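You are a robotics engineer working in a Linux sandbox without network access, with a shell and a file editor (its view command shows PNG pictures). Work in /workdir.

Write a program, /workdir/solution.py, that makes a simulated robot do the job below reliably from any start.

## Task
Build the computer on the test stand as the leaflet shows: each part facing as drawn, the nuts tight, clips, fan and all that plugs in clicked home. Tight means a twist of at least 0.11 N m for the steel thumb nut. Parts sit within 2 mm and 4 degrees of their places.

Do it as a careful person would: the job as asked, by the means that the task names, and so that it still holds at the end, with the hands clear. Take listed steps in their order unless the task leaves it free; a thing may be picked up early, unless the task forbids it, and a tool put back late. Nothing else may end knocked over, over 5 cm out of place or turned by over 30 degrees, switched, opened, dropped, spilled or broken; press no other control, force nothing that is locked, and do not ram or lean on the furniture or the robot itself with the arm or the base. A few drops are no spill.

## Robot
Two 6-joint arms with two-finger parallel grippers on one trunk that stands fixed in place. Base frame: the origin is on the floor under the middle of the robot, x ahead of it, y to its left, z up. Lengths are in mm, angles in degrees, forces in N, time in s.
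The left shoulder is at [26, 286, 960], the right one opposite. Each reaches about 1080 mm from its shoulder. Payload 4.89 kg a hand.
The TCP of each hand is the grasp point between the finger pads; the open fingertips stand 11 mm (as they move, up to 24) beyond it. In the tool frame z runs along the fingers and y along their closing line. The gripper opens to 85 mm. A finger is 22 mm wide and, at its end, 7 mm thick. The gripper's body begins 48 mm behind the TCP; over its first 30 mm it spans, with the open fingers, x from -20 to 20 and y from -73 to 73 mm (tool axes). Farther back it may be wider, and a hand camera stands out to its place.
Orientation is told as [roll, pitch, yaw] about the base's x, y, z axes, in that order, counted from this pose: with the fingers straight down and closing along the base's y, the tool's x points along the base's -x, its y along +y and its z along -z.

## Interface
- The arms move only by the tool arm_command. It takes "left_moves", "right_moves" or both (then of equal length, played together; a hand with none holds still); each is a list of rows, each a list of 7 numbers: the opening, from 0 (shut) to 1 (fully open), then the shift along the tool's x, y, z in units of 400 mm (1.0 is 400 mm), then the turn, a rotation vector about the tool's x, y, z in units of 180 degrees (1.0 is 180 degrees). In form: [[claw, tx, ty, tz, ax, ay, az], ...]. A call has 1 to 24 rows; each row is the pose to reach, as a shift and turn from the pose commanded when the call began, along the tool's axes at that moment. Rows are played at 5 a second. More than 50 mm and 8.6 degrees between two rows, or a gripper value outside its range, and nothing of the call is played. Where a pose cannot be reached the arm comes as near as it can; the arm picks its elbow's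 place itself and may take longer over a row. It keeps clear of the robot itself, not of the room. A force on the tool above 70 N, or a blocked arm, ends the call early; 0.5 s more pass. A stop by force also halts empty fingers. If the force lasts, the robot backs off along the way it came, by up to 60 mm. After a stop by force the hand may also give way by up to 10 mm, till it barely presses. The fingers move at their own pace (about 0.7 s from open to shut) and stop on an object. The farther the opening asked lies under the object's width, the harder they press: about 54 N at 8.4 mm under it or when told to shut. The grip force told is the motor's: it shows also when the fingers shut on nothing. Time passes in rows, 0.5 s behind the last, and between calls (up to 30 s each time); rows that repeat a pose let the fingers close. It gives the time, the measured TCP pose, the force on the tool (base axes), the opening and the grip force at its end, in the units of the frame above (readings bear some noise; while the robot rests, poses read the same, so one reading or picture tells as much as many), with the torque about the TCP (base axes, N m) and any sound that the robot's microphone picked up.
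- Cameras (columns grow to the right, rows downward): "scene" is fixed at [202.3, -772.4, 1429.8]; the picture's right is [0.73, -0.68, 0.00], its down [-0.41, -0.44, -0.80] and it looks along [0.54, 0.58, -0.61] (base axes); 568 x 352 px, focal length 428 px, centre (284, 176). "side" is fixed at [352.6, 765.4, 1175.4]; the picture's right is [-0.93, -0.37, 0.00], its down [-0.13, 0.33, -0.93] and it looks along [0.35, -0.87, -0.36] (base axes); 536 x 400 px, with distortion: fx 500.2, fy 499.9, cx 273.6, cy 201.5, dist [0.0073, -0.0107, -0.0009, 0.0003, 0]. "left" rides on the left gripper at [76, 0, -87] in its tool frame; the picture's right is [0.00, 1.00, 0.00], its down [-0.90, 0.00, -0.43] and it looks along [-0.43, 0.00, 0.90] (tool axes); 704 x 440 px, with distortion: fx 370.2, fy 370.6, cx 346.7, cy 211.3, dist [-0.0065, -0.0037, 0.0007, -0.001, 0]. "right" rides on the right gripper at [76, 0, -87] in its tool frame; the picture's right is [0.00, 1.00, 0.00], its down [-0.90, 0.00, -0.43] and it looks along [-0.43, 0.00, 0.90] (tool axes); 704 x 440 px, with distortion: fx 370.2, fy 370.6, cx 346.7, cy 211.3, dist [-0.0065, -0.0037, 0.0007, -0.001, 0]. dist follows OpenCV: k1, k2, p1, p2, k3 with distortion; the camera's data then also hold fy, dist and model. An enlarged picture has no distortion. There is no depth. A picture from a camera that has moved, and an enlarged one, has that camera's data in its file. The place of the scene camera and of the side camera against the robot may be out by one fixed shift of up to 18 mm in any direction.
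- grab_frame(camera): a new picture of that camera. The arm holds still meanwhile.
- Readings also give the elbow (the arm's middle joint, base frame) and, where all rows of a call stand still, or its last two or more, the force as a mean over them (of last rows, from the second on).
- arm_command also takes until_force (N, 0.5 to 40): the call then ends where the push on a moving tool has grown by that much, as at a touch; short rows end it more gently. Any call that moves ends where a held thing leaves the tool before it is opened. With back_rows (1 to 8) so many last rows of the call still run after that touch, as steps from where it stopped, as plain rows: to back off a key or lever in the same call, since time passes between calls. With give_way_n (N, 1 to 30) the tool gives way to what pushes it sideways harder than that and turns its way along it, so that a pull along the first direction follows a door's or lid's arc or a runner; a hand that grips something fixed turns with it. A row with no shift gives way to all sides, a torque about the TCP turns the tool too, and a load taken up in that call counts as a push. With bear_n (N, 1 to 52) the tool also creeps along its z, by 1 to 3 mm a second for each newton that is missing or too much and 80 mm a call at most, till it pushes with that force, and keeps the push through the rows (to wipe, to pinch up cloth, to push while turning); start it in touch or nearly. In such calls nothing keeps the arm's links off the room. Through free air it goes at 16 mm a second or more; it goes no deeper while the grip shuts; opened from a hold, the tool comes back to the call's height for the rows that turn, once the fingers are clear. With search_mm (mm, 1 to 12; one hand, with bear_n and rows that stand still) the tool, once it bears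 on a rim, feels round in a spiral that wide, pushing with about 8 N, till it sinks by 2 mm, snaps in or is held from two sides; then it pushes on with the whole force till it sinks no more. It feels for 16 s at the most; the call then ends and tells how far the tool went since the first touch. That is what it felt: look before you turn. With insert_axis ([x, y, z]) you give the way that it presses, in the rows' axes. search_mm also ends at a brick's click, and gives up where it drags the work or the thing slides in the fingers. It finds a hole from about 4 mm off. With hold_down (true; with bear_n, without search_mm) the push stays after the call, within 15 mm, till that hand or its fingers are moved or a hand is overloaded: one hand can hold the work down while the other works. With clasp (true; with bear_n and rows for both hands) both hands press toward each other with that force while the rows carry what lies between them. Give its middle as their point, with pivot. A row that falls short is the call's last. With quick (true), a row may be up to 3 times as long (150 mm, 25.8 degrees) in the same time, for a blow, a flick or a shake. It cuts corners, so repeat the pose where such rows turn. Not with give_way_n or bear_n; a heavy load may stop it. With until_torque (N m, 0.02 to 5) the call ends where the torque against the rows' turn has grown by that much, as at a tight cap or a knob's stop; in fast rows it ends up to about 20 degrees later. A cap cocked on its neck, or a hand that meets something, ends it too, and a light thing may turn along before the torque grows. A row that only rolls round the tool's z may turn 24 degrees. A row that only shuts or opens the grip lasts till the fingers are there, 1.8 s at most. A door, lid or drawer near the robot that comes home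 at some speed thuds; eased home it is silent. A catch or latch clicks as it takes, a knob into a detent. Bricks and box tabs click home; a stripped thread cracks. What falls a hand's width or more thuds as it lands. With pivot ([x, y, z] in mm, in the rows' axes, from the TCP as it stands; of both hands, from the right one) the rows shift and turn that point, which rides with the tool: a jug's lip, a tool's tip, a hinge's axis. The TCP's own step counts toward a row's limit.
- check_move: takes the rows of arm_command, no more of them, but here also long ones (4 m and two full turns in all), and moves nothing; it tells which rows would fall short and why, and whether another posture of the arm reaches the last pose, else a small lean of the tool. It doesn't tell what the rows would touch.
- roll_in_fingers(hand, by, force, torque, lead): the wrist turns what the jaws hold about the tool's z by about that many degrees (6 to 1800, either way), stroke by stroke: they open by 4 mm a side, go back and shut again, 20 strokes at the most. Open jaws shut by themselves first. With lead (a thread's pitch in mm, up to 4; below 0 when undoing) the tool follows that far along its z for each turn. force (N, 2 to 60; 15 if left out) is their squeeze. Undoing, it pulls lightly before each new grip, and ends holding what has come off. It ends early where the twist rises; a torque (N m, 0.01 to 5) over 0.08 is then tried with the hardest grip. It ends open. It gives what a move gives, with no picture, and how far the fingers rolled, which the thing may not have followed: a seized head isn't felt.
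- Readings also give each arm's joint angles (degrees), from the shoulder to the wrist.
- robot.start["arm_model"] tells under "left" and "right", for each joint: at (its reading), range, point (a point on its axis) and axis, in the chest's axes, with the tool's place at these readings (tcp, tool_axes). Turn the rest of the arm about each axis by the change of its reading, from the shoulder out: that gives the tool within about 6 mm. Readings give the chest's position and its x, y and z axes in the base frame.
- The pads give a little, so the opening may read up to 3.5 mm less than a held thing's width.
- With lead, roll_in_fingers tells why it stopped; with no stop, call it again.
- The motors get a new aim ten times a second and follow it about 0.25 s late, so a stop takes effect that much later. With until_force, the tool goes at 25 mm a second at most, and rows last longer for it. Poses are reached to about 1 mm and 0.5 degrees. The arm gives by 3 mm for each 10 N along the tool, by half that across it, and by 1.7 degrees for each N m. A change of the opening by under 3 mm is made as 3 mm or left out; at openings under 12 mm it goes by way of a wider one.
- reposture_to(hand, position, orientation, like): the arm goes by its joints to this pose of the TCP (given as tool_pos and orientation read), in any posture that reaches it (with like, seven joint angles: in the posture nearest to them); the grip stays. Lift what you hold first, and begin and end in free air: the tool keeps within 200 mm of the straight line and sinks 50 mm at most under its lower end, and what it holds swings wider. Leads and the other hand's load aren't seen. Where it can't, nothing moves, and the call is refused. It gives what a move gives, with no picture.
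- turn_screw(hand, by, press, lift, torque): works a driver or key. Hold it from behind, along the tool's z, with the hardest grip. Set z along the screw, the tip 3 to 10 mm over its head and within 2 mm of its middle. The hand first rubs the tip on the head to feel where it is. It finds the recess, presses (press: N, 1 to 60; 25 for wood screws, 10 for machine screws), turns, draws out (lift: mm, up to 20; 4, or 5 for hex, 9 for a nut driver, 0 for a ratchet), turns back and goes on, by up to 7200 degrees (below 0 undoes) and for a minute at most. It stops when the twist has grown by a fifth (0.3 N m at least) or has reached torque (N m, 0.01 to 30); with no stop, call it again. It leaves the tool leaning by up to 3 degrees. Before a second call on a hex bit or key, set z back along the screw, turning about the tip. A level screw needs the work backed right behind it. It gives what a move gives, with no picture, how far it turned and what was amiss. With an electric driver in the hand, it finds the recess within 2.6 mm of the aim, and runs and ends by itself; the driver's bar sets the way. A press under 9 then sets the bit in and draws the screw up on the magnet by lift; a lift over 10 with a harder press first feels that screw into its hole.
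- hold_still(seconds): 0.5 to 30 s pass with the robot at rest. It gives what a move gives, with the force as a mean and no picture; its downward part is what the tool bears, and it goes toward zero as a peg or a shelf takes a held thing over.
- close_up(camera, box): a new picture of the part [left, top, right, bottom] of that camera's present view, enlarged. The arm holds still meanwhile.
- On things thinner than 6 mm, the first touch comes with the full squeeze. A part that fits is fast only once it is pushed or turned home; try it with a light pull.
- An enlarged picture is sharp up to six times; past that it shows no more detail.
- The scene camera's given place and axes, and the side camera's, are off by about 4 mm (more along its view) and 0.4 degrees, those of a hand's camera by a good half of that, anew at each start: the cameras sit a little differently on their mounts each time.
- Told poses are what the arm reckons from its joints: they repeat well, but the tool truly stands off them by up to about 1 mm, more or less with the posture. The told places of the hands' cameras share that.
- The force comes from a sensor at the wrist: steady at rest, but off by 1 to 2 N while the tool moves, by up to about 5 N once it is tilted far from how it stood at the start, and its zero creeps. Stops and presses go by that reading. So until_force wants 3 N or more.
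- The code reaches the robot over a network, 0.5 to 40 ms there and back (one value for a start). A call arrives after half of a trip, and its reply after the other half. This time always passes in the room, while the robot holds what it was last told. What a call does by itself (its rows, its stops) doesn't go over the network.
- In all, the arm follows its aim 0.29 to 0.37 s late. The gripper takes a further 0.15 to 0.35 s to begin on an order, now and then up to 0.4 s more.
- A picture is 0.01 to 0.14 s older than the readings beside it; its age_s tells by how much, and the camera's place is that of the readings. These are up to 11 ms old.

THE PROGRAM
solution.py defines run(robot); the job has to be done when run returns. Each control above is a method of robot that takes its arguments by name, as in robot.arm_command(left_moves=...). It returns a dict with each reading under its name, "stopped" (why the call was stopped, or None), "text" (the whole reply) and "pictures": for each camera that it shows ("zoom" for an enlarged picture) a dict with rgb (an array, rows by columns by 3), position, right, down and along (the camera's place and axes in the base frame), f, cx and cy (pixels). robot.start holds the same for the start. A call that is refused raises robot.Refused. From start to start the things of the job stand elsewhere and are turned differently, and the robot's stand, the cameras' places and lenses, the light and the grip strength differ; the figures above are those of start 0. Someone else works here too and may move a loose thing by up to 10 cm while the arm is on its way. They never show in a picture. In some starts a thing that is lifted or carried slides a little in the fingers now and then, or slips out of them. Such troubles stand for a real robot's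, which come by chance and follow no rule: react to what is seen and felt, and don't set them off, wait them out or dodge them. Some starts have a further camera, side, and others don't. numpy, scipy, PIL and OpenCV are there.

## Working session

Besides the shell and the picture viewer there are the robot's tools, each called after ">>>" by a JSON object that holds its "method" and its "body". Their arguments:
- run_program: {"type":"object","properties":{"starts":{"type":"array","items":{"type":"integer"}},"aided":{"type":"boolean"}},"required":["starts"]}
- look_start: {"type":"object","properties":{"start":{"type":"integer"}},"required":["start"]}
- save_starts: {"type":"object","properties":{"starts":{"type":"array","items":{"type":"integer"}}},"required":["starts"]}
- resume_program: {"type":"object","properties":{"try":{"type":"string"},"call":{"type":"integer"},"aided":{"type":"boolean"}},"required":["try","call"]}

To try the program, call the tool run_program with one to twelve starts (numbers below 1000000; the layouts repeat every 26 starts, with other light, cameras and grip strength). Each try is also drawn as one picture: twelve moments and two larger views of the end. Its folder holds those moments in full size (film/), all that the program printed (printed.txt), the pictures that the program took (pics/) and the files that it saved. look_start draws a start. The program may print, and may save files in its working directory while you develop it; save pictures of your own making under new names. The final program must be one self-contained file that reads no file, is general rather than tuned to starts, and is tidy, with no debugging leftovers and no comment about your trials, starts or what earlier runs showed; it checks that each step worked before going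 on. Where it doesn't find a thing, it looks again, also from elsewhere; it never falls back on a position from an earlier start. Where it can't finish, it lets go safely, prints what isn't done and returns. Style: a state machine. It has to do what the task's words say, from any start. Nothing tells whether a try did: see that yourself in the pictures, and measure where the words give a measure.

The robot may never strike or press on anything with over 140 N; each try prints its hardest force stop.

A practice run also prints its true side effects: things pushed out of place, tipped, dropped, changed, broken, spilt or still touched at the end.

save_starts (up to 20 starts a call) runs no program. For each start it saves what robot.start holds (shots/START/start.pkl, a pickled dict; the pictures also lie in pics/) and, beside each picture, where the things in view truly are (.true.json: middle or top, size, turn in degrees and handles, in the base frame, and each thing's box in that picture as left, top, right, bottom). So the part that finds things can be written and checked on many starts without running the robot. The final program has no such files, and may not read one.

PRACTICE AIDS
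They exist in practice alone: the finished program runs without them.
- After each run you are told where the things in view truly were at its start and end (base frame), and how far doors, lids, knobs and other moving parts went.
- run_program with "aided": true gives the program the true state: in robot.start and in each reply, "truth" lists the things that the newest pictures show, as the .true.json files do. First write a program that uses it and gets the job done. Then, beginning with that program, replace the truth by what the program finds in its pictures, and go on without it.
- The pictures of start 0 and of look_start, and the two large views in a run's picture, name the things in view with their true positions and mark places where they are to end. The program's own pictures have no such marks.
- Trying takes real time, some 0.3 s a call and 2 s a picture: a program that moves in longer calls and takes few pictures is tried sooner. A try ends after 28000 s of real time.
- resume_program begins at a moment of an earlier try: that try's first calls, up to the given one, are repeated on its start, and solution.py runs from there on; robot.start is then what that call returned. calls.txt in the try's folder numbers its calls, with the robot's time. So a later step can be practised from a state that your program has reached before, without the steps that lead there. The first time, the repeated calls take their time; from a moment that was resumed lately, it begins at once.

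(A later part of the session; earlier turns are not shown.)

```bash
cd /workdir; wc -l src/*.py; ls; cat cfg.py; cat exp/wrap.py
```

```text
   136 src/a_geom.py
    76 src/b_kin.py
   129 src/c_solid.py
   234 src/d_models.py
   298 src/e_fit.py
    85 src/f_clear.py
   163 src/g_kinds.py
   211 src/h_detect.py
   232 src/i_scene.py
   182 src/j_arm.py
   105 src/k_travel.py
    31 src/l_calib.py
   254 src/m_plan.py
   162 src/n_crew.py
   283 src/o_hands.py
   252 src/p_job.py
  2833 total
cfg.py
exp
old
pics
runs
shots
solution.py
src
start0
tools
v
stop_step=99
resume="030_start0/ck/0813_carry.pkl"
import pickle,time,re,sys,os,traceback,io,resource,builtins
import warnings; warnings.simplefilter('ignore')
np.set_printoptions(suppress=True,linewidth=200,precision=1)
class D: log=None; n=0; t=0; shots=0; job=None; truth=[]; out='.'; stop_step=99; stop_call=10**9; draw=True
KINDS={k.name:k for k in PARTS+FIXTURES+[STAND,PEDESTAL,LEAFLET]}
def L(*a): builtins.print(f'[{D.n}]',*a,file=D.log or sys.stdout,flush=True)
def print(*a): L('>>',*a)
def eul(T): return np.round(Rotation.from_matrix(T[:3,:3]).as_euler('xyz',degrees=True),1)
def show(T): return f'{np.round(T[:3,3],1)}{eul(T)}'
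def loc(T): return show(inverse(D.job.scene.stand.pose)@T)
class Halt(BaseException): pass
class Rec:
    def __init__(s,robot): s.r=robot; s.start=robot.start; s.Refused=robot.Refused; s.f=open('replies.pkl','wb')
    def __getattr__(s,name):
        f=getattr(s.r,name)
        def call(**k):
            try: rep=f(**k)
            except s.Refused as e: L('REFUSED',name,e); pickle.dump((-1,name,str(e)),s.f); raise
            D.n+=1; D.t=rep.get('t',D.t); D.truth=rep.get('truth',D.truth)
            r=dict(rep,pictures={c:dict(p,rgb=cv2.imencode('.png',p['rgb'],[16,1])[1]) for c,p in rep['pictures'].items()} if name=='close_up' else {})
            pickle.dump((D.n,name,r),s.f); s.f.flush()
            if rep.get('stopped') and not ('until_force' in k or 'until_torque' in k) or rep.get('stopped') and 'asked' not in rep['stopped']: L('STOP',rep['stopped'][:200])
            for l in rep['text'].splitlines():
                if not re.match(r't:|left_|right_|chest|stopped|truth|picture|zoom|(left|right) joints|[\d.]+ times',l): L('TXT',l[:160])
            if 'pictures' in rep and name!='close_up' and rep['pictures']: L('extra pictures',list(rep['pictures']))
            return rep
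        return call
def overlay(view,bodies,gamma=0.75):
    im=(255*np.clip((view.rgb*view.gain)[:,:,::-1]/255.,0,1)**gamma).astype(np.uint8)
    for k,(sh,T) in enumerate(bodies):
        s=EdgeSamples(sh,T,view,0.3,[b for j,b in enumerate(bodies) if j!=k],budget=1000)
        if not s.count: continue
        for p,g in zip(s.pixels,s.agreement(1.5)):
            x,y=int(round(p[0])),int(round(p[1]))
            if 0<=y<im.shape[0] and 0<=x<im.shape[1]: im[y,x]=(0,255,0) if g>0.25 else (0,0,255)
    return im
def shot(tag,views,bodies=()):
    if not D.draw: return
    os.makedirs(D.out+'/o',exist_ok=True); D.shots+=1
    cv2.imwrite(f'{D.out}/o/{D.n:04d}_{D.shots%100:02d}_{tag.replace(" ","_")}.jpg',np.hstack([cv2.resize(overlay(v,list(bodies)),(704,440)) for v in views]),[1,88])
def hook(cls,name,after=None,before=None):
    raw=cls.__dict__[name] if isinstance(cls,type) else cls[name]; static=isinstance(raw,staticmethod); f=raw.__func__ if static else raw
    def g(*a,**k):
        x=before(*a,**k) if before else None
        r=f(*a,**k)
        if after: after(r,x,*a,**k)
        return r
    if isinstance(cls,type): setattr(cls,name,staticmethod(g) if static else g)
    else: cls[name]=g
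def wtxt(w): return 'NONE' if w is None else f"{w.arm.name[0]}{w.cost:.0f}/t{angle_between(w.tool[:3,2],-EZ):.0f}"+(f"/w{w.grasp.width:.0f} in part {show(inverse(w.grasp.hold))}" if w.grasp else '')
def true_err(thing):
    c=[t for t in D.truth if thing.kind.name.split()[-1] in t['name'] and 'centre' in t]
    return np.round(min((thing.centre-t['centre'] for t in c),key=length),1) if c else ''
def a_reloc(r,x,sc,thing,views):
    L('  relocate',thing.kind.name,r,f'{thing.score:.2f}',loc(thing.pose),'moved',np.round(thing.centre-x,1),'err',true_err(thing)); shot('loc_'+thing.kind.name,views,[thing.body])
hook(Scene,'relocate',a_reloc,lambda sc,t,v:t.centre)
def a_disc(r,x,sc,sights,kinds,*a):
    L('  discovered',[(t.kind.name,round(float(t.score),2),np.round(sc.local(t.centre)).astype(int).tolist()) for t in sc.things if t not in x],'missing',[k.name for k in PARTS if sc.missing(k)])
    if len(sights)<4 and sights: shot('search',[s[0] for s in sights],[t.body for t in sc.things if t not in x])
hook(Scene,'discover',a_disc,lambda sc,*a:list(sc.things))
hook(Scene,'fit_leaflet',lambda r,x,sc,v:L('  stand',show(sc.stand.pose),'leaflet',loc(sc.leaflet.pose)))
hook(globals(),'calibrate',lambda r,x,arm,p,s,*a:L('  calib',arm.name,len(s),show(inverse(arm.told_mount)@arm.mount),'stand',show(r),'gain',np.round(arm.gain*100)))
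def a_held(r,x,tool,grasp,views,others):
    L('  held',len(views),f'{r[0]:.2f}','change in tool',np.r_[(inverse(tool)@r[1])[:3,3]-grasp.hold[:3,3]],rot_vector(inverse(tool)@r[1]@inverse(grasp.hold))); shot('held_'+grasp.thing.kind.name,views,[(grasp.thing.kind.shape,r[1])]+list(others))
hook(Crew,'_fit_held',a_held)
hook(Lookout,'register',lambda r,x,c,view,base,point,held=():L('  register',np.round(apply(r,point)-point,1),rot_vector(r)))
hook(Lookout,'observe',lambda r,x,c,arm,*a,**k:r or L('  NO VIEW',arm.name))
def b_bear(p,*a): D.bear=p.goal
def a_bear(r,x,p,*a): D.bear=None; r is None or L('  seek',r)
hook(Push,'bear',a_bear,b_bear); hook(Push,'seek',a_bear,b_bear); D.bear=None
def a_play(r,x,arm,poses,openings=None,**k):
    if D.bear is not None:
        if len(poses)>2: L('    ','seek' if k else 'at',arm.pose[:3,3]-D.bear[:3,3],rot_vector(arm.pose@inverse(D.bear)),'F',arm.force,'STOPPED'*bool(r))
    elif 'until_force' in k: L('  feel',k,bool(r),arm.pose[:3,3]-poses[-1][:3,3],'F',arm.force)
    if 'until_torque' in k: D.strokes=getattr(D,'strokes',0)+1
    if 'until_torque' in k and (r or k['until_torque']>.2): L('  stroke',D.strokes,k,bool(r),'short',round(float(distance(arm.pose,poses[-1])[1])),'op',arm.opening); D.strokes=0
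hook(Arm,'play',a_play)
hook(Arm,'grips',lambda r,x,arm,w:r and w==15 or L('  grips',r,arm.opening,round(w,1)))
hook(Arm,'settle',lambda r,x,arm,g:L('  settle',arm.pose[:3,3]-g[:3,3],rot_vector(arm.pose@inverse(g))))
hook(Arm,'look',lambda r,x,arm,*a:setattr(D,'view',r))
def a_seat(r,x,c,thing,base,arm=None): L('  seat error',np.round(r,1)); shot('seat_'+thing.kind.name,[D.view],[thing.body,base.body])
hook(Crew,'seat_error',a_seat)
def b_close(c,arm,tool,width):
    w=D.job.way; L('  pregrasp',np.round(tool[:3,3]-w.tool[:3,3],1),'open',round(arm.asked,1)); shot('pre_'+w.grasp.thing.kind.name,[D.view],[(w.grasp.thing.kind.shape,tool@w.grasp.hold)])
hook(Crew,'_close_in',None,b_close)
for _n in('way_to_seat','way_aside','way_over','way_to_press'): hook(Planner,_n,lambda r,x,*a,_n=_n:L('  '+_n,wtxt(r),f'{time.process_time()-x:.1f}s'),lambda *a:time.process_time())
hook(Planner,'strokes',lambda r,x,p,arm,nut:L('  strokes',arm.name,round(r[0],1),r[2],'tilt',round(float(angle_between(r[1][:3,2],-EZ)))))
class Pk(pickle.Pickler):
    def persistent_id(s,o):
        if isinstance(o,Kind): return 'K'+o.name
        if o is D.job.robot: return 'R'
        if isinstance(o,type) and o.__module__==Job.__module__: return 'C'+o.__name__
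    def reducer_override(s,o):
        if type(o).__module__==Job.__module__ and not isinstance(o,type) and hasattr(o,'__dict__') and type(o).__name__!='function': return object.__new__,(type(o),),o.__dict__
        return NotImplemented
def loader(f,robot):
    class U(pickle.Unpickler):
        def persistent_load(s,p): return robot if p=='R' else KINDS[p[1:]] if p[0]=='K' else globals()[p[1:]]
    return U(open(f,'rb')).load()
def b_state(name):
    def b(job):
        D.job=job; L(name.upper(),job.thing.kind.name if job.thing else '',f'step {job.step} t={D.t:.0f} cpu={time.process_time():.0f}',wtxt(job.way) if name in('insert','put_down') else '')
        if name in('choose','carry','tighten','locate') and D.out=='.':
            os.makedirs('ck',exist_ok=True); Pk(open(f'ck/{D.n:04d}_{name}.pkl','wb')).dump((job,name,D.n))
        if job.step>=D.stop_step or D.n>=D.stop_call: raise Halt()
    return b
for _s in State:
    if _s is not State.DONE: hook(Job,_s.name.lower(),None,b_state(_s.name.lower()))
def run(robot):
    D.log=open('log.txt','w'); t0=time.time(); cfg={}
    if os.path.exists('/workdir/cfg.py'): exec(open('/workdir/cfg.py').read(),cfg)
    D.stop_step=cfg.get('stop_step',99); robot=Rec(robot)
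    try:
        if cfg.get('resume') and robot.start['t']>0:
            job,name,D.n=loader('/workdir/runs/'+cfg['resume'],robot); D.job=job
            if cfg.get('exp'): exec(open('/workdir/exp/'+cfg['exp']).read(),globals())
            job.run(State[name.upper()])
        else:
            pickle.dump(robot.start,open('start.pkl','wb')); D.job=Job(robot); D.job.run()
    except Halt: pass
    except Exception: L(traceback.format_exc()); builtins.print(traceback.format_exc()[-500:])
    builtins.print(f'step {D.job.step} calls {D.n} t {D.t:.0f} real {time.time()-t0:.0f} cpu {time.process_time():.0f} mem {resource.getrusage(0).ru_maxrss//1024}')
```

```bash
cd /workdir; cat src/g_kinds.py src/f_clear.py
```

```text
# ----------------------------------------------------------------------------
# Kinds of things: how they lie, how they can be held, and where they go.
# ----------------------------------------------------------------------------

ROUND = 12
BITES = np.array([3.2, 4.5, 5.8, 7.2, 8.6, 10.5, 13.0, 16.0, 20.0, 25.0])
SIDE_STEPS = np.array([-34.0, -26, -19, -13, -8, -5, -2.5, 0, 2.5, 5, 8, 13, 19, 26, 34])


class Grasps:
    """Tool poses in a part's frame, each with the width held, a cost and the number of its group of likes."""

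    def __init__(self, tools, widths, costs, groups):
        self.tools, self.widths, self.costs, self.groups = tools, widths, costs, groups

    @staticmethod
    def single(tool, width):
        return Grasps(tool[None], vec(width), vec(0), np.zeros(1, int))


class Grip:
    """Two opposite faces of a part: a box, and the axis along which the fingers close on it."""

    def __init__(self, axis, xs, ys, zs, cost=0.0):
        self.index, self.spans, self.cost = "xyz".index(axis), np.array([xs, ys, zs], float), cost
        self.width = float(np.ptp(self.spans[self.index]))

    def _face_points(self):
        marks = [np.linspace(low, high, 1 if k == self.index else max(2, int((high - low) / 1.5) + 1))
                 for k, (low, high) in enumerate(self.spans)]
        points = np.array(list(itertools.product(*marks)))
        points[:, self.index] = self.spans[self.index].mean()
        return points

    def placements(self, shape, heavy):
        """Ways to lay the pads on the faces, as rows of Grasps without the group's number."""
        closing, middle, points = np.eye(3)[self.index], self.spans.mean(1), self._face_points()
        for angle in range(0, 360, 10):
            axes = frame_zy(rot(closing, angle) @ np.roll(closing, 1), closing)
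            across, _, along = ((points - middle) @ axes).T
            for side in SIDE_STEPS:
                under = np.abs(across - side) < 9.5
                if not under.any():
                    continue
                tips = along[under].min() + BITES
                touch = under & (along < tips[:, None] - 0.3)
                share = touch / touch.sum(1, keepdims=True)
                contacts = share @ points
                spread = np.sqrt(np.maximum(share @ length(points) ** 2 - length(contacts) ** 2, 0.1))
                lever = length((contacts - shape.centre) * (1 - closing))
                costs = (self.cost + 12 / BITES + 10 / spread + ((share @ across - side) / 5) ** 2
                         + lever / (8 if heavy else 25) + 0.1 * np.maximum(tips - along[under].max() - 7, 0))
                for k in np.flatnonzero((costs < 14) & (tips < along[under].max() + 12)):
                    place = middle + axes @ (side, 0, tips[k] - fingertip_reach(self.width))
                    yield pose(place, axes), costs[k], (angle, round(side / 9))

    def room(self, shape, tools):
        """Whether the hand at each tool pose touches the part nowhere but on the two faces."""
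        spans = finger_spans(self.width + 5, self.width + 0.7) + body_spans(self.width + 0.7)[:3]
        return Boxes.at(spans, tools).gaps(Boxes.at(shape.hull, np.eye(4)), 0.1) > 0


class Kind:
    """What is known of a kind of thing.

    turns is its symmetry about z; ups are the sides that usually lie up, and other_ups those that may after a fall;
    cell is the grain, in mm, at which it is searched; faint makes up for edges that hardly show;
    entry is how deep it goes into its seat.
    """

    def __init__(self, name, shape, grips=(), count=1, turns=1, ups=(EZ,), other_ups=(), cell=2, faint=1.0, entry=6.0, clicks=True):
        self.name, self.shape, self.grips, self.count, self.turns = name, shape, grips, count, turns
        self.ups, self.other_ups, self.cell, self.faint, self.entry, self.clicks = ups, other_ups, cell, faint, entry, clicks
        self.symmetries = pose(rotation=yaws(turns))

    def grasps(self):
        rows, groups = [], {}
        for number, grip in enumerate(self.grips):
            found = list(grip.placements(self.shape, heavy=self.shape.radius > 100))
            for (tool, cost, like), fits in zip(found, grip.room(self.shape, np.array([f[0] for f in found]))):
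                for flip, spin in enumerate(pose(rotation=yaws(2)) if fits else ()):
                    rows.append((tool @ spin, grip.width, cost, groups.setdefault((number, like, flip), len(groups))))
        return Grasps(*map(np.array, zip(*rows)))

    def side_up(self, placed):
        """The direction, in its own frame, that is up once the thing has settled from a pose."""
        if self.turns == ROUND and abs(placed[2, 2]) < 0.7:
            return unit(placed[2, :3] * (1, 1, 0))
        return max(self.ups + self.other_ups + (-EZ,) * (self.turns == ROUND), key=lambda side: placed[2, :3] @ side)

    def equals(self, placed):
        """All poses that mean the same; a round thing is first rolled so that its y axis is level."""
        if self.turns == ROUND and abs(placed[2, 2]) < 0.97:
            placed = pose(placed[:3, 3], frame_zy(placed[:3, 2], np.cross(EZ, placed[:3, 2])))
        if self is NUT and placed[2, 2] < 0.5:
            flipped = placed @ pose(2 * self.shape.centre, rot(EY, 180))
            return np.concatenate([side @ self.symmetries for side in (placed, flipped) if side[2, 2] > -0.5])
        return placed @ self.symmetries


def card_kind(name, shape, plug, thickness_grips):
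    ends, top = (shape.low[0], shape.high[0]), shape.high[2] - 0.2
    grips = thickness_grips + [Grip("z", square(plug), square(2), (0, top), 1.5)]
    if ends[1] - ends[0] < 78:
        grips.append(Grip("x", ends, square(2), (6.1, top), 0.5))
    return Kind(name, shape, grips, ups=(EY, EZ), other_ups=(-EY,))


BOARD = Kind("mainboard", board_shape(), [Grip(axis, about(25, 22.1), about(-13, 22), (3, 17.2)) for axis in "xy"],
             cell=4, entry=10.1, clicks=False)
NUT = Kind("thumb nut", nut_shape(), [Grip("y", square(3), square(16), (0, 10)), Grip("z", square(12), square(12), (0, 10), 4)],
           count=4, turns=ROUND, other_ups=(EX,), cell=1, entry=7.7, clicks=False)
PROCESSOR = Kind("processor", processor_shape(), [Grip("x", square(37.5), square(33), (0, 4.6)),
                                                  Grip("y", square(33), square(37.5), (0, 4.6))],
                 other_ups=(-EZ,), faint=1.7, entry=3.5, clicks=False)
STICK = Kind("storage stick", stick_shape(), [Grip("y", square(80), square(22.1), (0, 9.7))],
             other_ups=(-EZ, EY, -EY), entry=3.6)
COOLER = Kind("cooler", cooler_shape(), [Grip("y", square(58), square(58.1), (3, 32)),
                                         Grip("x", square(58.1), square(58), (6.7, 32), 0.5)],
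              turns=2, other_ups=(-EZ, EY), entry=16.0, clicks=False)
CLIP = Kind("cooler clip", clip_shape(), [Grip("y", square(1), square(13), (0, 33)), Grip("z", square(8), square(8), (0, 34), 3)],
            count=2, turns=ROUND, ups=(EX,), other_ups=(EZ, -EZ), entry=12.9)
FAN = Kind("fan", fan_shape(), [Grip("y", square(50), square(50.1), (0, 15))], turns=4, other_ups=(-EZ, EX), entry=4.1)
MEMORY = Kind("memory module", memory_shape(), [Grip("x", square(6.35), square(133), (5.9, 31)),
                                                Grip("z", square(2), square(133), (0, 31), 3)],
              count=2, other_ups=(EX, -EX), faint=2.0, entry=15.5)
POWER = Kind("power module", power_shape(), [Grip("y", (-4, 2), square(52.2), (6.1, 38)),
                                             Grip("x", (-3.1, 4.95), square(44), (15, 35)),
                                             Grip("z", (-3.1, -1.1), square(50), (0, 38), 2)],
             ups=(EX,), other_ups=(-EX, EZ))
NETWORK = card_kind("network card", network_shape(), 26, [Grip("y", (-33, 35), square(2), (33.6, 43.5)),
                                                          Grip("y", (-14, 35), (-2.6, 1), (10, 43.5), 1.5)])
GRAPHICS = card_kind("graphics card", graphics_shape(), 80, [Grip("y", (-55, 56), (-5.1, 1), (10, 53.2)),
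                                                             Grip("y", (-13, 29), (-12, 1), (10, 51.6))])
DIAGNOSTIC = card_kind("diagnostic card", diagnostic_shape(), 40, [Grip("y", (-33, -1), square(2), (10, 39.5)),
                                                                   Grip("y", (0, 26), (-5, 1), (17.7, 35.4))])
BEEPER = Kind("beeper", beeper_shape(), [Grip("y", square(1), square(12.5), (6.1, 17.4)),
                                         Grip("z", square(4), square(4), (0, 17.4), 3)],
              turns=ROUND, ups=(EX,), other_ups=(EZ, -EZ), cell=1)
CELL = Kind("coin cell", cell_shape(), [Grip("y", square(16), square(4.4), (11, 29)),
                                        Grip("x", square(20.8), square(4), (16, 23.4), 2)],
            other_ups=(EY, -EY), cell=1, faint=1.4)

STAND = Kind("test stand", stand_shape(), cell=4)
RACK = Kind("rack", rack_shape(), cell=4)
BLOCK = Kind("block", block_shape(), cell=4)
REST = Kind("board rest", rest_shape(), turns=2, cell=4)
PEDESTAL = Kind("pedestal", pedestal_shape(), turns=4)
LEAFLET = Kind("leaflet", leaflet_shape())

FIXTURES = [RACK, BLOCK, REST]
PARTS = [BOARD, GRAPHICS, NETWORK, DIAGNOSTIC, COOLER, FAN, MEMORY, POWER, STICK, PROCESSOR, CLIP, CELL, BEEPER, NUT]
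LEAFLET_BY_STAND = pose((-5, 122, 0), rot(EX, 59.6))

# The leaflet's steps, each with its seat: the mainboard's in the stand's frame, all others in the board's.
STEPS = [(kind, pose((*place, height))) for kind, places, height in (
    (BOARD, [(0, 0)], 18 + BOARD_THICKNESS), (NUT, BOARD_HOLES, 0.0), (PROCESSOR, [PROCESSOR_AT], 3.9), (STICK, [STICK_AT], 1.8),
    (COOLER, [PROCESSOR_AT], 8.95), (CLIP, STUDS_AT, 15.05), (FAN, [PROCESSOR_AT], 41.0), (MEMORY, MEMORY_AT, 0.6),
    (POWER, [POWER_AT], 0.6), (NETWORK, [NETWORK_AT], 0.6), (GRAPHICS, [GRAPHICS_AT], 0.6), (DIAGNOSTIC, [DIAGNOSTIC_AT], 0.6),
    (BEEPER, [BEEPER_AT], 0.6), (CELL, [CELL_AT], 0.8)) for place in places]


# ----------------------------------------------------------------------------
# Keeping clear: oriented boxes and the gaps between them.
# ----------------------------------------------------------------------------

class Boxes:
    """Oriented boxes; tags tell what each belongs to."""

    def __init__(self, centres, axes, halves, tags):
        self.centres, self.axes, self.halves, self.tags = centres, axes, halves, tags
        self.extents = np.einsum("nij,nj->ni", np.abs(axes), halves)

    @staticmethod
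    def at(spans, poses, tag=None):
        """Boxes given as x, y and z spans, at each of the poses; tagged with the pose's number by default."""
        spans, poses = np.asarray(spans, float), np.reshape(poses, (-1, 4, 4))
        centres = np.einsum("pij,nj->pni", poses[:, :3, :3], spans.mean(2)) + poses[:, None, :3, 3]
        tags = np.repeat(np.arange(len(poses)) if tag is None else [tag] * len(poses), len(spans))
        return Boxes(centres.reshape(-1, 3), np.repeat(poses[:, :3, :3], len(spans), 0),
                     np.tile(np.abs(spans[:, :, 1] - spans[:, :, 0]) / 2, (len(poses), 1)), tags)

    @staticmethod
    def joined(groups):
        return Boxes(*(np.concatenate([getattr(g, name) for g in groups]) for name in ("centres", "axes", "halves", "tags")))

    def near_pairs(self, other, within):
        """The pairs that may be nearer than within: own indices, the other's, and their gaps (below 0 in overlap)."""
        low, high = self.centres - self.extents - within, self.centres + self.extents + within
        other_low, other_high = other.centres - other.extents, other.centres + other.extents
        around = np.flatnonzero(np.all((other_high > low.min(0)) & (other_low < high.max(0)), axis=1))
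        near = np.ones((len(low), len(around)), bool)
        for k in range(3):
            near &= (other_high[around, k] > low[:, k, None]) & (other_low[around, k] < high[:, k, None])
        i, j = np.nonzero(near)
        j = around[j]
        turn = self.axes[i].transpose(0, 2, 1) @ other.axes[j]
        shift = np.einsum("pki,pk->pi", self.axes[i], other.centres[j] - self.centres[i])
        a, b, size = self.halves[i], other.halves[j], np.abs(turn)
        on_own = np.abs(shift) - a - np.einsum("pij,pj->pi", size, b)
        on_other = np.abs(np.einsum("pij,pi->pj", turn, shift)) - b - np.einsum("pij,pi->pj", size, a)
        one, two = [1, 2, 0], [2, 0, 1]
        on_edges = (np.abs(shift[:, two, None] * turn[:, one] - shift[:, one, None] * turn[:, two])
                    - a[:, one, None] * size[:, two] - a[:, two, None] * size[:, one]
                    - b[:, None, one] * size[:, :, two] - b[:, None, two] * size[:, :, one])
        sine = np.sqrt(np.maximum(1 - turn ** 2, 0))
        on_edges = np.where(sine > 0.02, on_edges / np.maximum(sine, 0.02), -1e9).reshape(-1, 9)
        return i, j, np.hstack([on_own, on_other, on_edges]).max(1)

    def gaps(self, other, within):
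        """For each of the own tags 0, 1, ... the smallest gap to the other boxes, or within if that is less."""
        smallest = np.full(self.tags.max() + 1, float(within))
        i, _, gap = self.near_pairs(other, within)
        np.minimum.at(smallest, self.tags[i], gap)
        return smallest


def finger_spans(opening, squeezed=None):
    """Boxes round the fingers in the tool's frame; with squeezed, round all they sweep on shutting that far."""
    inner = (opening if squeezed is None else squeezed) / 2
    face, tip = opening / 2, fingertip_reach(2 * inner)
    spans = []
    for sign in (-1, 1):
        spans += [((-11, 11), (sign * inner, sign * (face + 7)), (tip - 39, tip)),
                  ((-7.5, 7.5), (sign * (inner + 6), sign * (face + 13.2)), (tip - 41, tip - 6.3))]
    return spans


def body_spans(opening):
    """Boxes round the rest of the hand: knuckles, palm, housing, sensor box, camera, its stalk, and the wrist."""
    tip, knuckle, link = fingertip_reach(opening), 47 + 0.36 * opening, 66 + 0.13 * opening
    spans = [((-16, 16), (sign * opening / 2, sign * knuckle), (tip - 58, tip - 39)) for sign in (-1, 1)]
    return spans + [((-21, 21), (-link, link), (-96, tip - 58)), ((-38, 38), (-42, 42), (-165, -96)),
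                    ((-57, -30), (-20, 20), (-122, -82)), ((60, 102), (-16, 16), (-117, -82)),
                    ((37, 70), (-8, 8), (-128, -100)), ((-41, 41), (-41, 41), (-295, -165))]


def link_boxes(kinematics, postures):
    """Boxes round upper arm, forearm and the two wrist links, tagged by posture."""
    elbow, first, second, third, inward = kinematics.chain(postures)[1]
    starts = np.concatenate([kinematics.base + 138 * inward, elbow, first, second])
    ends = np.concatenate([elbow + 138 * inward, first, second, third])
    radii = np.repeat([65.0, 52.0, 46.0, 46.0], len(postures))
    return Boxes((starts + ends) / 2, frame_zy(ends - starts, np.concatenate([inward, inward, third - second, inward])),
                 np.column_stack([radii, radii, length(ends - starts) / 2 + radii + 8]), np.tile(np.arange(len(postures)), 4))
```

```bash
cd /workdir; cat src/m_plan.py src/n_crew.py
```

```text
# ----------------------------------------------------------------------------
# Planning: which hand takes a part, how, and by what way it comes to its seat.
# ----------------------------------------------------------------------------

MOST_TILT = 66.0
FINGER_GAP, BODY_GAP = 0.8, 4.0
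HOVER = 5.0
AWKWARD = 26.0
NUT_WIDTH = 16.0
TURNS = Rotation.random(900, random_state=1).as_matrix()


class Site:
    """Poses at which one hand may take a part or let it go, with what each grasp costs at each of them.

    Reach is worked out for all grasps at once, room only for those that come into question.
    """

    def __init__(self, arm, grasps, poses, obstacles, floor, lift):
        self.arm, self.grasps, self.obstacles = arm, grasps, obstacles
        self.tools = poses @ grasps.tools[:, None]
        x, y, z, height = np.moveaxis(self.tools[..., 2, :], -1, 0)
        widths = grasps.widths[:, None]
        lowest = height + z * fingertip_reach(widths) - 11 * np.abs(x) - (widths / 2 + 9) * np.abs(y)
        tilts = np.degrees(np.arccos(np.clip(-z, -1, 1)))
        usable = (tilts < MOST_TILT) & (lowest > floor + FINGER_GAP)
        tools = self.tools[usable]
        ease = np.min([arm.kinematics.ease(t) for t in (tools, shifted(tools, EZ * lift), backed(tools, min(lift, APPROACH)))], 0)
        self.costs = np.full(tilts.shape, np.inf)
        self.costs[usable] = np.where(ease > JOINT_MARGIN, (tilts[usable] / 25) ** 2 + 12 / np.maximum(ease, 1), np.inf)
        self.checked = np.zeros(len(tilts), bool)

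    def check(self, rows):
        """Add what lack of room costs these grasps."""
        rows = rows[~self.checked[rows]]
        self.checked[rows] = True
        for width in np.unique(self.grasps.widths[rows]):
            alike = rows[self.grasps.widths[rows] == width]
            row, column = np.nonzero(np.isfinite(self.costs[alike]))
            if len(row):
                self.costs[alike[row], column] += self._room_costs(self.tools[alike[row], column], width)

    def _room_costs(self, tools, width):
        costs = np.full(len(tools), np.inf)
        narrow = Boxes.at(finger_spans(width + 4, width), tools).gaps(self.obstacles, 3)
        fits = narrow > FINGER_GAP
        if fits.any():
            tools, roomy = tools[fits], min(width + 13, FULL_OPENING)
            wide = Boxes.at(finger_spans(roomy), tools).gaps(self.obstacles, 1)
            body = Boxes.joined([Boxes.at(body_spans(roomy), tools), link_boxes(self.arm.kinematics, self.arm.kinematics.solve(tools))])
            body = body.gaps(self.obstacles, 12)
            costs[fits] = np.where(body > BODY_GAP, 4 / narrow[fits] + 1.5 * (wide < 0.5) + 12 / np.maximum(body, 1), np.inf)
        return costs

    def tool(self, row):
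        return self.tools[row, self.costs[row].argmin()]


def cheapest_grasps(sites, count=1, limit=np.inf):
    """The cheapest grasps that fit at all the sites, one of each group, as (cost, row)."""
    grasps, checked = sites[0].grasps, np.zeros(len(sites[0].checked), bool)
    chunk = max(24, 240 // max(site.costs.shape[1] for site in sites))
    while True:
        totals = grasps.costs + sum(site.costs.min(1) for site in sites)
        order = np.argsort(totals)[:np.sum(totals < limit)]
        sure = order[checked[order]]
        leaders = sure[np.sort(np.unique(grasps.groups[sure], return_index=True)[1])][:count]
        bound = totals[leaders[-1]] if len(leaders) == count else limit
        rows = order[~checked[order] & (totals[order] + 2.3 * len(sites) < bound)][:chunk]
        if not len(rows):
            return [(totals[row], row) for row in leaders]
        checked[rows] = True
        for site in sites:
            site.check(rows)
            rows = rows[np.isfinite(site.costs[rows].min(1))]


class Way:
    """A hand's way to a part: the tool's pose there, the grasp it gets, and what all that follows costs."""

    def __init__(self, cost, arm, tool, grasp):
        self.cost, self.arm, self.tool, self.grasp = cost, arm, tool, grasp


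def cheapest(ways):
    return min((way for way in ways if way), key=lambda way: way.cost, default=None)


class Planner:
    """Finds ways in a scene."""

    def __init__(self, scene, arms):
        self.scene, self.arms = scene, arms

    def other(self, arm):
        return self.arms[arm is self.arms[0]]

    def pick_site(self, arm, thing, placed=None):
        """Each grasp's cost at a thing where it lies, or at another place; what failed on it before costs more."""
        poses = thing.kind.equals(thing.pose if placed is None else placed)
        site = Site(arm, thing.kind.grasps, poses, self.scene.obstacles([thing]), self.scene.level, 35)
        for tool in thing.failed_grasps:
            shift, turn = distance(site.tools, tool)
            site.costs += 4 * np.exp(-(shift / 8) ** 2 - (turn / 25) ** 2)
        return site

    def seat_site(self, arm, thing, seat, grasps):
        return Site(arm, grasps, seat @ thing.kind.symmetries, self.scene.obstacles([thing]), seat[2, 3] - 45, thing.kind.entry + HOVER + 8)

    @staticmethod
    def _way(cost, site, row, thing):
        return Way(cost, site.arm, site.tool(row), Grasp(thing, inverse(site.grasps.tools[row]), site.grasps.widths[row]))

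    def _direct(self, picks, seats, thing):
        best = None
        for pick in sorted(picks, key=lambda site: site.costs.min()):
            for cost, row in cheapest_grasps([pick, seats[pick.arm]], limit=best.cost if best else np.inf):
                best = self._way(cost, pick, row, thing)
        return best

    def way_aside(self, thing):
        """The best way to take a thing up in order to lay it on a free spot."""
        picks = [self.pick_site(arm, thing) for arm in self.arms]
        ways = [self._way(cost, site, row, thing) for site in picks for cost, row in cheapest_grasps([site], 10)]
        return next((way for way in sorted(ways, key=lambda way: way.cost) if self.way_down(way.arm, way.grasp, way.tool @ way.grasp.hold)), None)

    def way_to_seat(self, thing, seat):
        """The best way to take a thing up so that it reaches its seat, directly or by way of the other hand."""
        picks = [self.pick_site(arm, thing) for arm in self.arms]
        seats = {arm: self.seat_site(arm, thing, seat, thing.kind.grasps) for arm in self.arms}
        best = self._direct(picks, seats, thing)
        if thing.kind is BOARD or (best and best.cost < AWKWARD):
            return best
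        for pick in picks:
            givers = cheapest_grasps([pick], 40)
            takers = self._takers(seats[self.other(pick.arm)], thing) if givers else []
            for cost, row in givers:
                if not takers or (best and cost + takers[0][0] + 4 > best.cost):
                    break
                way = self._way(cost, pick, row, thing)
                meeting = self._handover(pick.arm, way.grasp, takers, best.cost - cost if best else np.inf)
                if meeting:
                    way.cost += meeting.cost
                    best = cheapest([best, way])
        return best

    def way_in(self, arm, grasp, seat):
        """The tool's pose at the seat for a grasp that is had already."""
        site = self.seat_site(arm, grasp.thing, seat, Grasps.single(inverse(grasp.hold), grasp.width))
        return cheapest(Way(cost, arm, site.tool(0), grasp) for cost, _ in cheapest_grasps([site]))

    def way_down(self, arm, grasp, lain, seat=None):
        """The tool's pose at a free spot where a held thing will lie as it has lain, and from which it best gets to a seat."""
        thing = grasp.thing
        spots, costs = self.scene.free_spots(thing, thing.kind.side_up(lain), [user.kinematics.base for user in self.arms])
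        if not len(spots):
            return None
        site = Site(arm, Grasps.single(inverse(grasp.hold), grasp.width), spots, self.scene.obstacles([thing]), self.scene.level - 2, 35)
        site.check(np.arange(1))
        costs = (site.costs[0] + costs).reshape(-1, SPOT_YAWS)
        best = costs.argmin(0) * SPOT_YAWS + np.arange(SPOT_YAWS)
        ways = [Way(costs.flat[k], arm, site.tools[0, k], grasp) for k in best if np.isfinite(costs.flat[k])]
        if seat is not None:
            seats = {user: self.seat_site(user, thing, seat, thing.kind.grasps) for user in self.arms}
            for way in ways:
                onward = self._direct([self.pick_site(user, thing, way.tool @ grasp.hold) for user in self.arms], seats, thing)
                way.cost += min(onward.cost, 60) if onward else 60
        return cheapest(ways)

    def way_over(self, giver, seat):
        """The other hand's way to take over what the giver holds; its tool pose fixes where the two meet."""
        thing = giver.grasp.thing
        return self._handover(giver, giver.grasp, self._takers(self.seat_site(self.other(giver), thing, seat, thing.kind.grasps), thing))

    @staticmethod
    def _takers(site, thing):
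        """Grasps that fit at a seat, as (cost, tool in the thing's frame, width), the cheapest first."""
        return [(cost, like @ site.grasps.tools[row], site.grasps.widths[row])
                for cost, row in cheapest_grasps([site], 240 // len(thing.kind.symmetries)) for like in thing.kind.symmetries]

    def _handover(self, giver, grasp, takers, limit=np.inf):
        if not takers:
            return None
        costs, tools, widths = map(np.array, zip(*takers))
        opened = min(grasp.width + 14, FULL_OPENING)
        giving = Boxes.at(finger_spans(opened, grasp.width) + body_spans(opened), inverse(grasp.hold))
        for width in np.unique(widths):
            alike = widths == width
            gaps = Boxes.at(finger_spans(width + 14, width) + body_spans(width + 14), tools[alike]).gaps(giving, 12)
            costs[alike] += np.where(gaps > 3, 16 / np.maximum(gaps, 1), np.inf)
        for k in np.argsort(costs)[:4]:
            if costs[k] + 3 < limit:
                taking = Grasp(grasp.thing, inverse(tools[k]), widths[k])
                for cost, meeting in self._meeting(giver, grasp, taking):
                    return Way(costs[k] + cost, self.other(giver), meeting @ tools[k], taking)
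        return None

    def _meeting(self, giver, giving, taking):
        """Yields (cost, pose of the thing) for places over the bench at which both hands can hold it."""
        taker, shape = self.other(giver), giving.thing.kind.shape
        hands = ((giver, inverse(giving.hold)), (taker, inverse(taking.hold)))
        tilts = np.array([angle_between(TURNS @ tool[:3, 2], -EZ) for _, tool in hands])
        turns = np.argsort(tilts.max(0))[:160]
        places, place_costs = self.scene.meeting_places()
        poses = pose(places[:, None] - TURNS[turns] @ shape.centre, TURNS[turns]).reshape(-1, 4, 4)
        ease = np.min([arm.kinematics.ease(backed(poses @ tool, way)) for arm, tool in hands for way in (0, APPROACH + 10)], 0)
        costs = (place_costs[:, None] + (tilts.max(0)[turns] / 50) ** 2).ravel() + 25 / np.maximum(ease, 1)
        usable = np.flatnonzero(ease > 8)
        usable = usable[np.argsort(costs[usable])][:60]
        if not len(usable):
            return
        obstacles = self.scene.obstacles([giving.thing])
        postures = [arm.kinematics.solve(poses[usable] @ tool) for arm, tool in hands]
        gaps = np.minimum(giver.boxes(postures[0], giving.width + 14, giving).gaps(obstacles, 25),
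                          taker.boxes(postures[1], taking.width + 14).gaps(obstacles, 25))
        for k in np.flatnonzero(gaps > 20):
            links = [link_boxes(arm.kinematics, q[k:k + 1]) for (arm, _), q in zip(hands, postures)]
            if min(links[0].gaps(taker.boxes(postures[1][k], 40), 25)[0], links[1].gaps(giver.boxes(postures[0][k], 40), 25)[0]) > 20:
                yield costs[usable[k]], poses[usable[k]]

    def _leaning_site(self, arm, thing, point, width, leans, sides, heights, count):
        """A site for fingertips over a point of a fitted thing, leaning and shifted along their width, at many yaws."""
        tools, costs = [], []
        for lean, side, height in itertools.product(leans, sides, heights):
            turn = rot(EY, lean) @ FINGERS_DOWN
            tips = vec(side + 5 * turn[0, 2], 0, height + 11 * abs(turn[2, 0]))
            tools.append(pose(tips - turn[:, 2] * fingertip_reach(width), turn))
            costs.append((side / 4) ** 2 + height / 2 + (lean / 20) ** 2)
        rows = np.arange(len(tools))
        grasps = Grasps(np.array(tools), np.full(len(rows), width), np.array(costs), rows)
        site = Site(arm, grasps, pose(point, yaws(count)), self.scene.obstacles([thing]), point[2] - 1, 14)
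        for chunk in np.array_split(rows, math.ceil(len(rows) / 5)):
            site.check(chunk)
        return site

    def way_to_press(self, thing):
        """The best pose of shut fingers on the top of a thing that sits in its seat."""
        top = apply(thing.pose, EZ * thing.kind.shape.high[2])
        sites = [self._leaning_site(arm, thing, top, 0.0, range(-30, 31, 5), [0], [0], 24) for arm in self.arms]
        return cheapest(Way(cost, site.arm, site.tool(row), None) for site in sites for cost, row in cheapest_grasps([site]))

    def strokes(self, arm, nut):
        """The best arc over which a hand can turn a nut on its stud: (cost, tool at the arc's start, degrees)."""
        arcs = []
        for choices in (([0], [0], [2]), (range(-30, 31, 5), (-6, -3, 0, 3, 6), (2, 4.5))):
            site = self._leaning_site(arm, nut, nut.pose[:3, 3], NUT_WIDTH, *choices, 72)
            for stroke in (30, 45, 90, 135, 180, 270):
                worst = np.max([np.roll(site.costs, k, 1) for k in range(stroke // 5 + 1)], 0) + site.grasps.costs[:, None]
                arcs.append((worst.min() + 300 / stroke, site.tools.reshape(-1, 4, 4)[worst.argmin()], stroke))
            if min(arc[0] for arc in arcs) < 12:
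                break
        return min(arcs, key=lambda arc: arc[0])


# ----------------------------------------------------------------------------
# Both arms in the scene: getting about and looking.
# ----------------------------------------------------------------------------

# Changes to a wished view's tilt, azimuth and range, the smallest first.
WISH_CHANGES = sorted(itertools.product((0, 14, -14, 27, 40), (0, 20, -20, 40, -40, 65, -65, 95, -95), (0, 70, 160, 300)),
                      key=lambda change: abs(change[0]) / 14 + abs(change[1]) / 30 + change[2] / 70)
SURVEY_PLACES = [(x, y) for k, x in enumerate(range(-450, 451, 150)) for y in (-175, -5, 165)[::1 - 2 * (k % 2)]
                 if y < 100 or abs(x) > 160]
SIGHT_RADIUS = 125.0
VIEW_GAP, VIEW_HEIGHT = 18.0, 48.0


def look_for_stand(arms, swings):
    """Draw both arms back and find the stand from high above.  Gives its rough pose, or None."""
    def swing(arm, angle):
        arm.arrive(arm.kinematics.forward(postures_between(arm.kinematics, arm.posture, home_posture(angle))), FULL_OPENING)

    views = []
    for arm in arms:
        swing(arm, HOME_SWING)
    for arm in arms:
        own = []
        for angle in swings:
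            swing(arm, angle)
            own.append(arm.look())
        swing(arm, HOME_SWING)
        arm.gain[:] = 1.25 * bench_gain(own)
        views += own
    return find_stand(views)


class Lookout:
    """Moves the arms through free air, one at a time, and finds things with their cameras."""

    def __init__(self, arms, scene):
        self.arms, self.scene, self.planner = arms, scene, Planner(scene, arms)
        self.other = self.planner.other

    def nearest_arm(self, point):
        return min(self.arms, key=lambda arm: length(arm.kinematics.base - point) + 1e4 * bool(arm.grasp))

    def _in_the_way(self, arm):
        other = self.other(arm)
        return Boxes.joined([self.scene.obstacles(), other.boxes(other.posture, other.opening, other.grasp)])

    def _fly(self, arm, goal, opening):
        rows = find_route(arm, goal, arm.opening if opening is None else opening, self._in_the_way(arm), self.scene.level)
        if rows:
            later = arm.asked if opening is None else opening
            arm.arrive(rows, np.where(np.arange(len(rows)) < len(rows) // 2, min(arm.asked, later), later))
        return bool(rows)

    def park(self, arm):
        """Send an empty hand home."""
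        home = arm.kinematics.forward(home_posture())
        if not arm.grasp and distance(arm.aim, home)[0] > 20:
            self._fly(arm, home, FULL_OPENING)

    def travel(self, arm, goal, opening=None):
        """Bring a hand to a pose, with the other arm out of its way."""
        self.park(self.other(arm))
        if not self._fly(arm, goal, opening):
            raise Trouble(f"there is no clear way for the {arm.name} arm")

    def observe(self, arm, point, half, wish, targets=None, but=None):
        """A picture of a point from as near a wished (tilt, azimuth, range) as reach and a clear sight allow, or None."""
        other = self.other(arm)
        self.park(other)
        eyes = [eye_at(point, *vec(*wish) + change) for change in WISH_CHANGES if wish[0] + change[0] < 72]
        screens = Boxes.joined([other.boxes(other.posture, other.opening)]
                               + [thing.boxes() for thing in self.scene.things if thing is not but and not thing.held])
        obstacles = Boxes.joined([self._in_the_way(arm), Boxes.at([(*BENCH_AREA, (0, VIEW_HEIGHT - VIEW_GAP))], self.scene.stand.pose)])

        @functools.cache
        def hidden(k):
            return np.mean(sight_lines(eyes[k], [point] if targets is None else targets).gaps(screens, 1) < 0)

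        def roomy_viewpoints():
            for least, most in ((-1, 0.15), (0.15, 0.6), (0.6, 1)):
                for k, eye in enumerate(eyes):
                    tools = viewpoints(arm, eye, point)[:8] if least < hidden(k) <= most else []
                    if len(tools):
                        yield from tools[arm.boxes(arm.kinematics.solve(tools), FULL_OPENING).gaps(obstacles, VIEW_GAP) >= VIEW_GAP][:2]

        for tool in itertools.islice(roomy_viewpoints(), 10):
            if self._fly(arm, tool, FULL_OPENING):
                return arm.look(point, half)
        return None

    def calibrate_cameras(self):
        """Find each camera's mount and colour balance, and with them the exact poses of stand and leaflet."""
        stand, found = self.scene.stand, []
        for arm in self.arms:
            self.park(self.other(arm))
            pad_views = []
            for opening in (70, 25):
                arm.set_opening(opening)
                pad_views.append(arm.look(apply(arm.pose, 5 * EZ), max(22, 0.42 * opening)))
            middle = stand.pose[:3, 3] + 10 * EZ
            toward = heading(arm.kinematics.base - middle)
            views = [self.observe(arm, middle, None, (32, toward + turn, 300), but=stand) for turn in (-65, 0, 65)]
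            views = [view for view in views if view]
            if not views:
                raise Trouble(f"the {arm.name} camera cannot get a view of the stand")
            arm.gain[:] = bench_gain(views, stand.pose)
            for view in views:
                view.gain = arm.gain
            rough = fit_shape(STAND.shape, stand.pose, views, 30, finest=4).pose
            found.append((calibrate(arm, pad_views, views, rough, (8, 5, 3, 2, 1.2, 0.8)), views))
        ranges = [np.mean([length(view.position - middle) for view in views]) for _, views in found]
        mean = blend(found[0][0], found[1][0], ranges[0] ** 4 / (ranges[0] ** 4 + ranges[1] ** 4))
        stand.pose = pose(mean[:3, 3], rot(EZ, heading(mean[:3, 0])))
        self.scene.fit_leaflet(found[0][1] + found[1][1])

    def sweep(self, places, tilt, turn, range_mm):
        """Pictures of places, from a side that is turned from the robot's, as sights for Scene.discover."""
        sights = []
        for place in sorted(places, key=lambda place: self.nearest_arm(place).name):
            arm = self.nearest_arm(place)
            view = self.observe(arm, place, None, (tilt, heading(arm.kinematics.base - place) + turn, range_mm), [place + 45 * EZ])
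            if view:
                sights.append((view, place, SIGHT_RADIUS * range_mm / 255))
        return sights

    def survey(self, tilt, turn, shift):
        """Sights of the whole bench."""
        return self.sweep(apply(self.scene.stand.pose, [(x + shift, y, 6) for x, y in SURVEY_PLACES]), tilt, turn, 255)

    def close_views(self, thing):
        """Two enlarged pictures of a thing; a lying clip is seen from one of its ends."""
        arm, shape = self.nearest_arm(thing.centre), thing.kind.shape
        toward = arm.kinematics.base - thing.centre
        tilt, azimuth, apart = 28, heading(toward), 55
        if thing.kind is CLIP and abs(thing.pose[2, 2]) < 0.7:
            tilt, azimuth, apart = 45, heading(thing.pose[:3, 2] * np.sign(thing.pose[:3, 2] @ toward)), 28
        corners = apply(thing.pose, shape.corners)
        targets = 0.8 * corners[np.argsort(corners[:, 2])[4:]] + 0.2 * thing.centre + 3 * EZ
        views = [self.observe(arm, thing.centre, shape.radius + 30, (tilt, azimuth + turn, 190 + 0.6 * shape.radius), targets, thing)
                 for turn in (-apart, apart)]
        return [view for view in views if view]

    def locate(self, thing):
        """Find a loose thing exactly, and its near neighbours.  Tells whether it is there."""
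        views = self.close_views(thing)
        if not views or not self.scene.relocate(thing, views):
            return False
        for other in self.scene.near(thing.centre, thing.kind.shape.radius + 15, thing):
            if other.loose and not other.exact and other.boxes().gaps(thing.boxes(), 22)[0] < 22 and len(best_views(views, other.centre)) > 1:
                self.scene.relocate(other, views)
        return True

    def register(self, view, base, point, held=()):
        """Correct a view's place by the stand or the board as it shows round a point.  Gives the correction."""
        radius = 75 if base.kind is BOARD else 200
        others = list(held) + [thing.body for thing in self.scene.near(point, radius, base) if thing.kind.grips]
        seen = fit_shape(base.kind.shape, base.pose, [view], 3, (base.pose, stiffness(1.5, 0.4)), others, (point, radius)).pose
        correction = base.pose @ inverse(seen)
        view.camera, view.blockers = correction @ view.camera, [(shape, correction @ placed) for shape, placed in view.blockers]
        return correction
```

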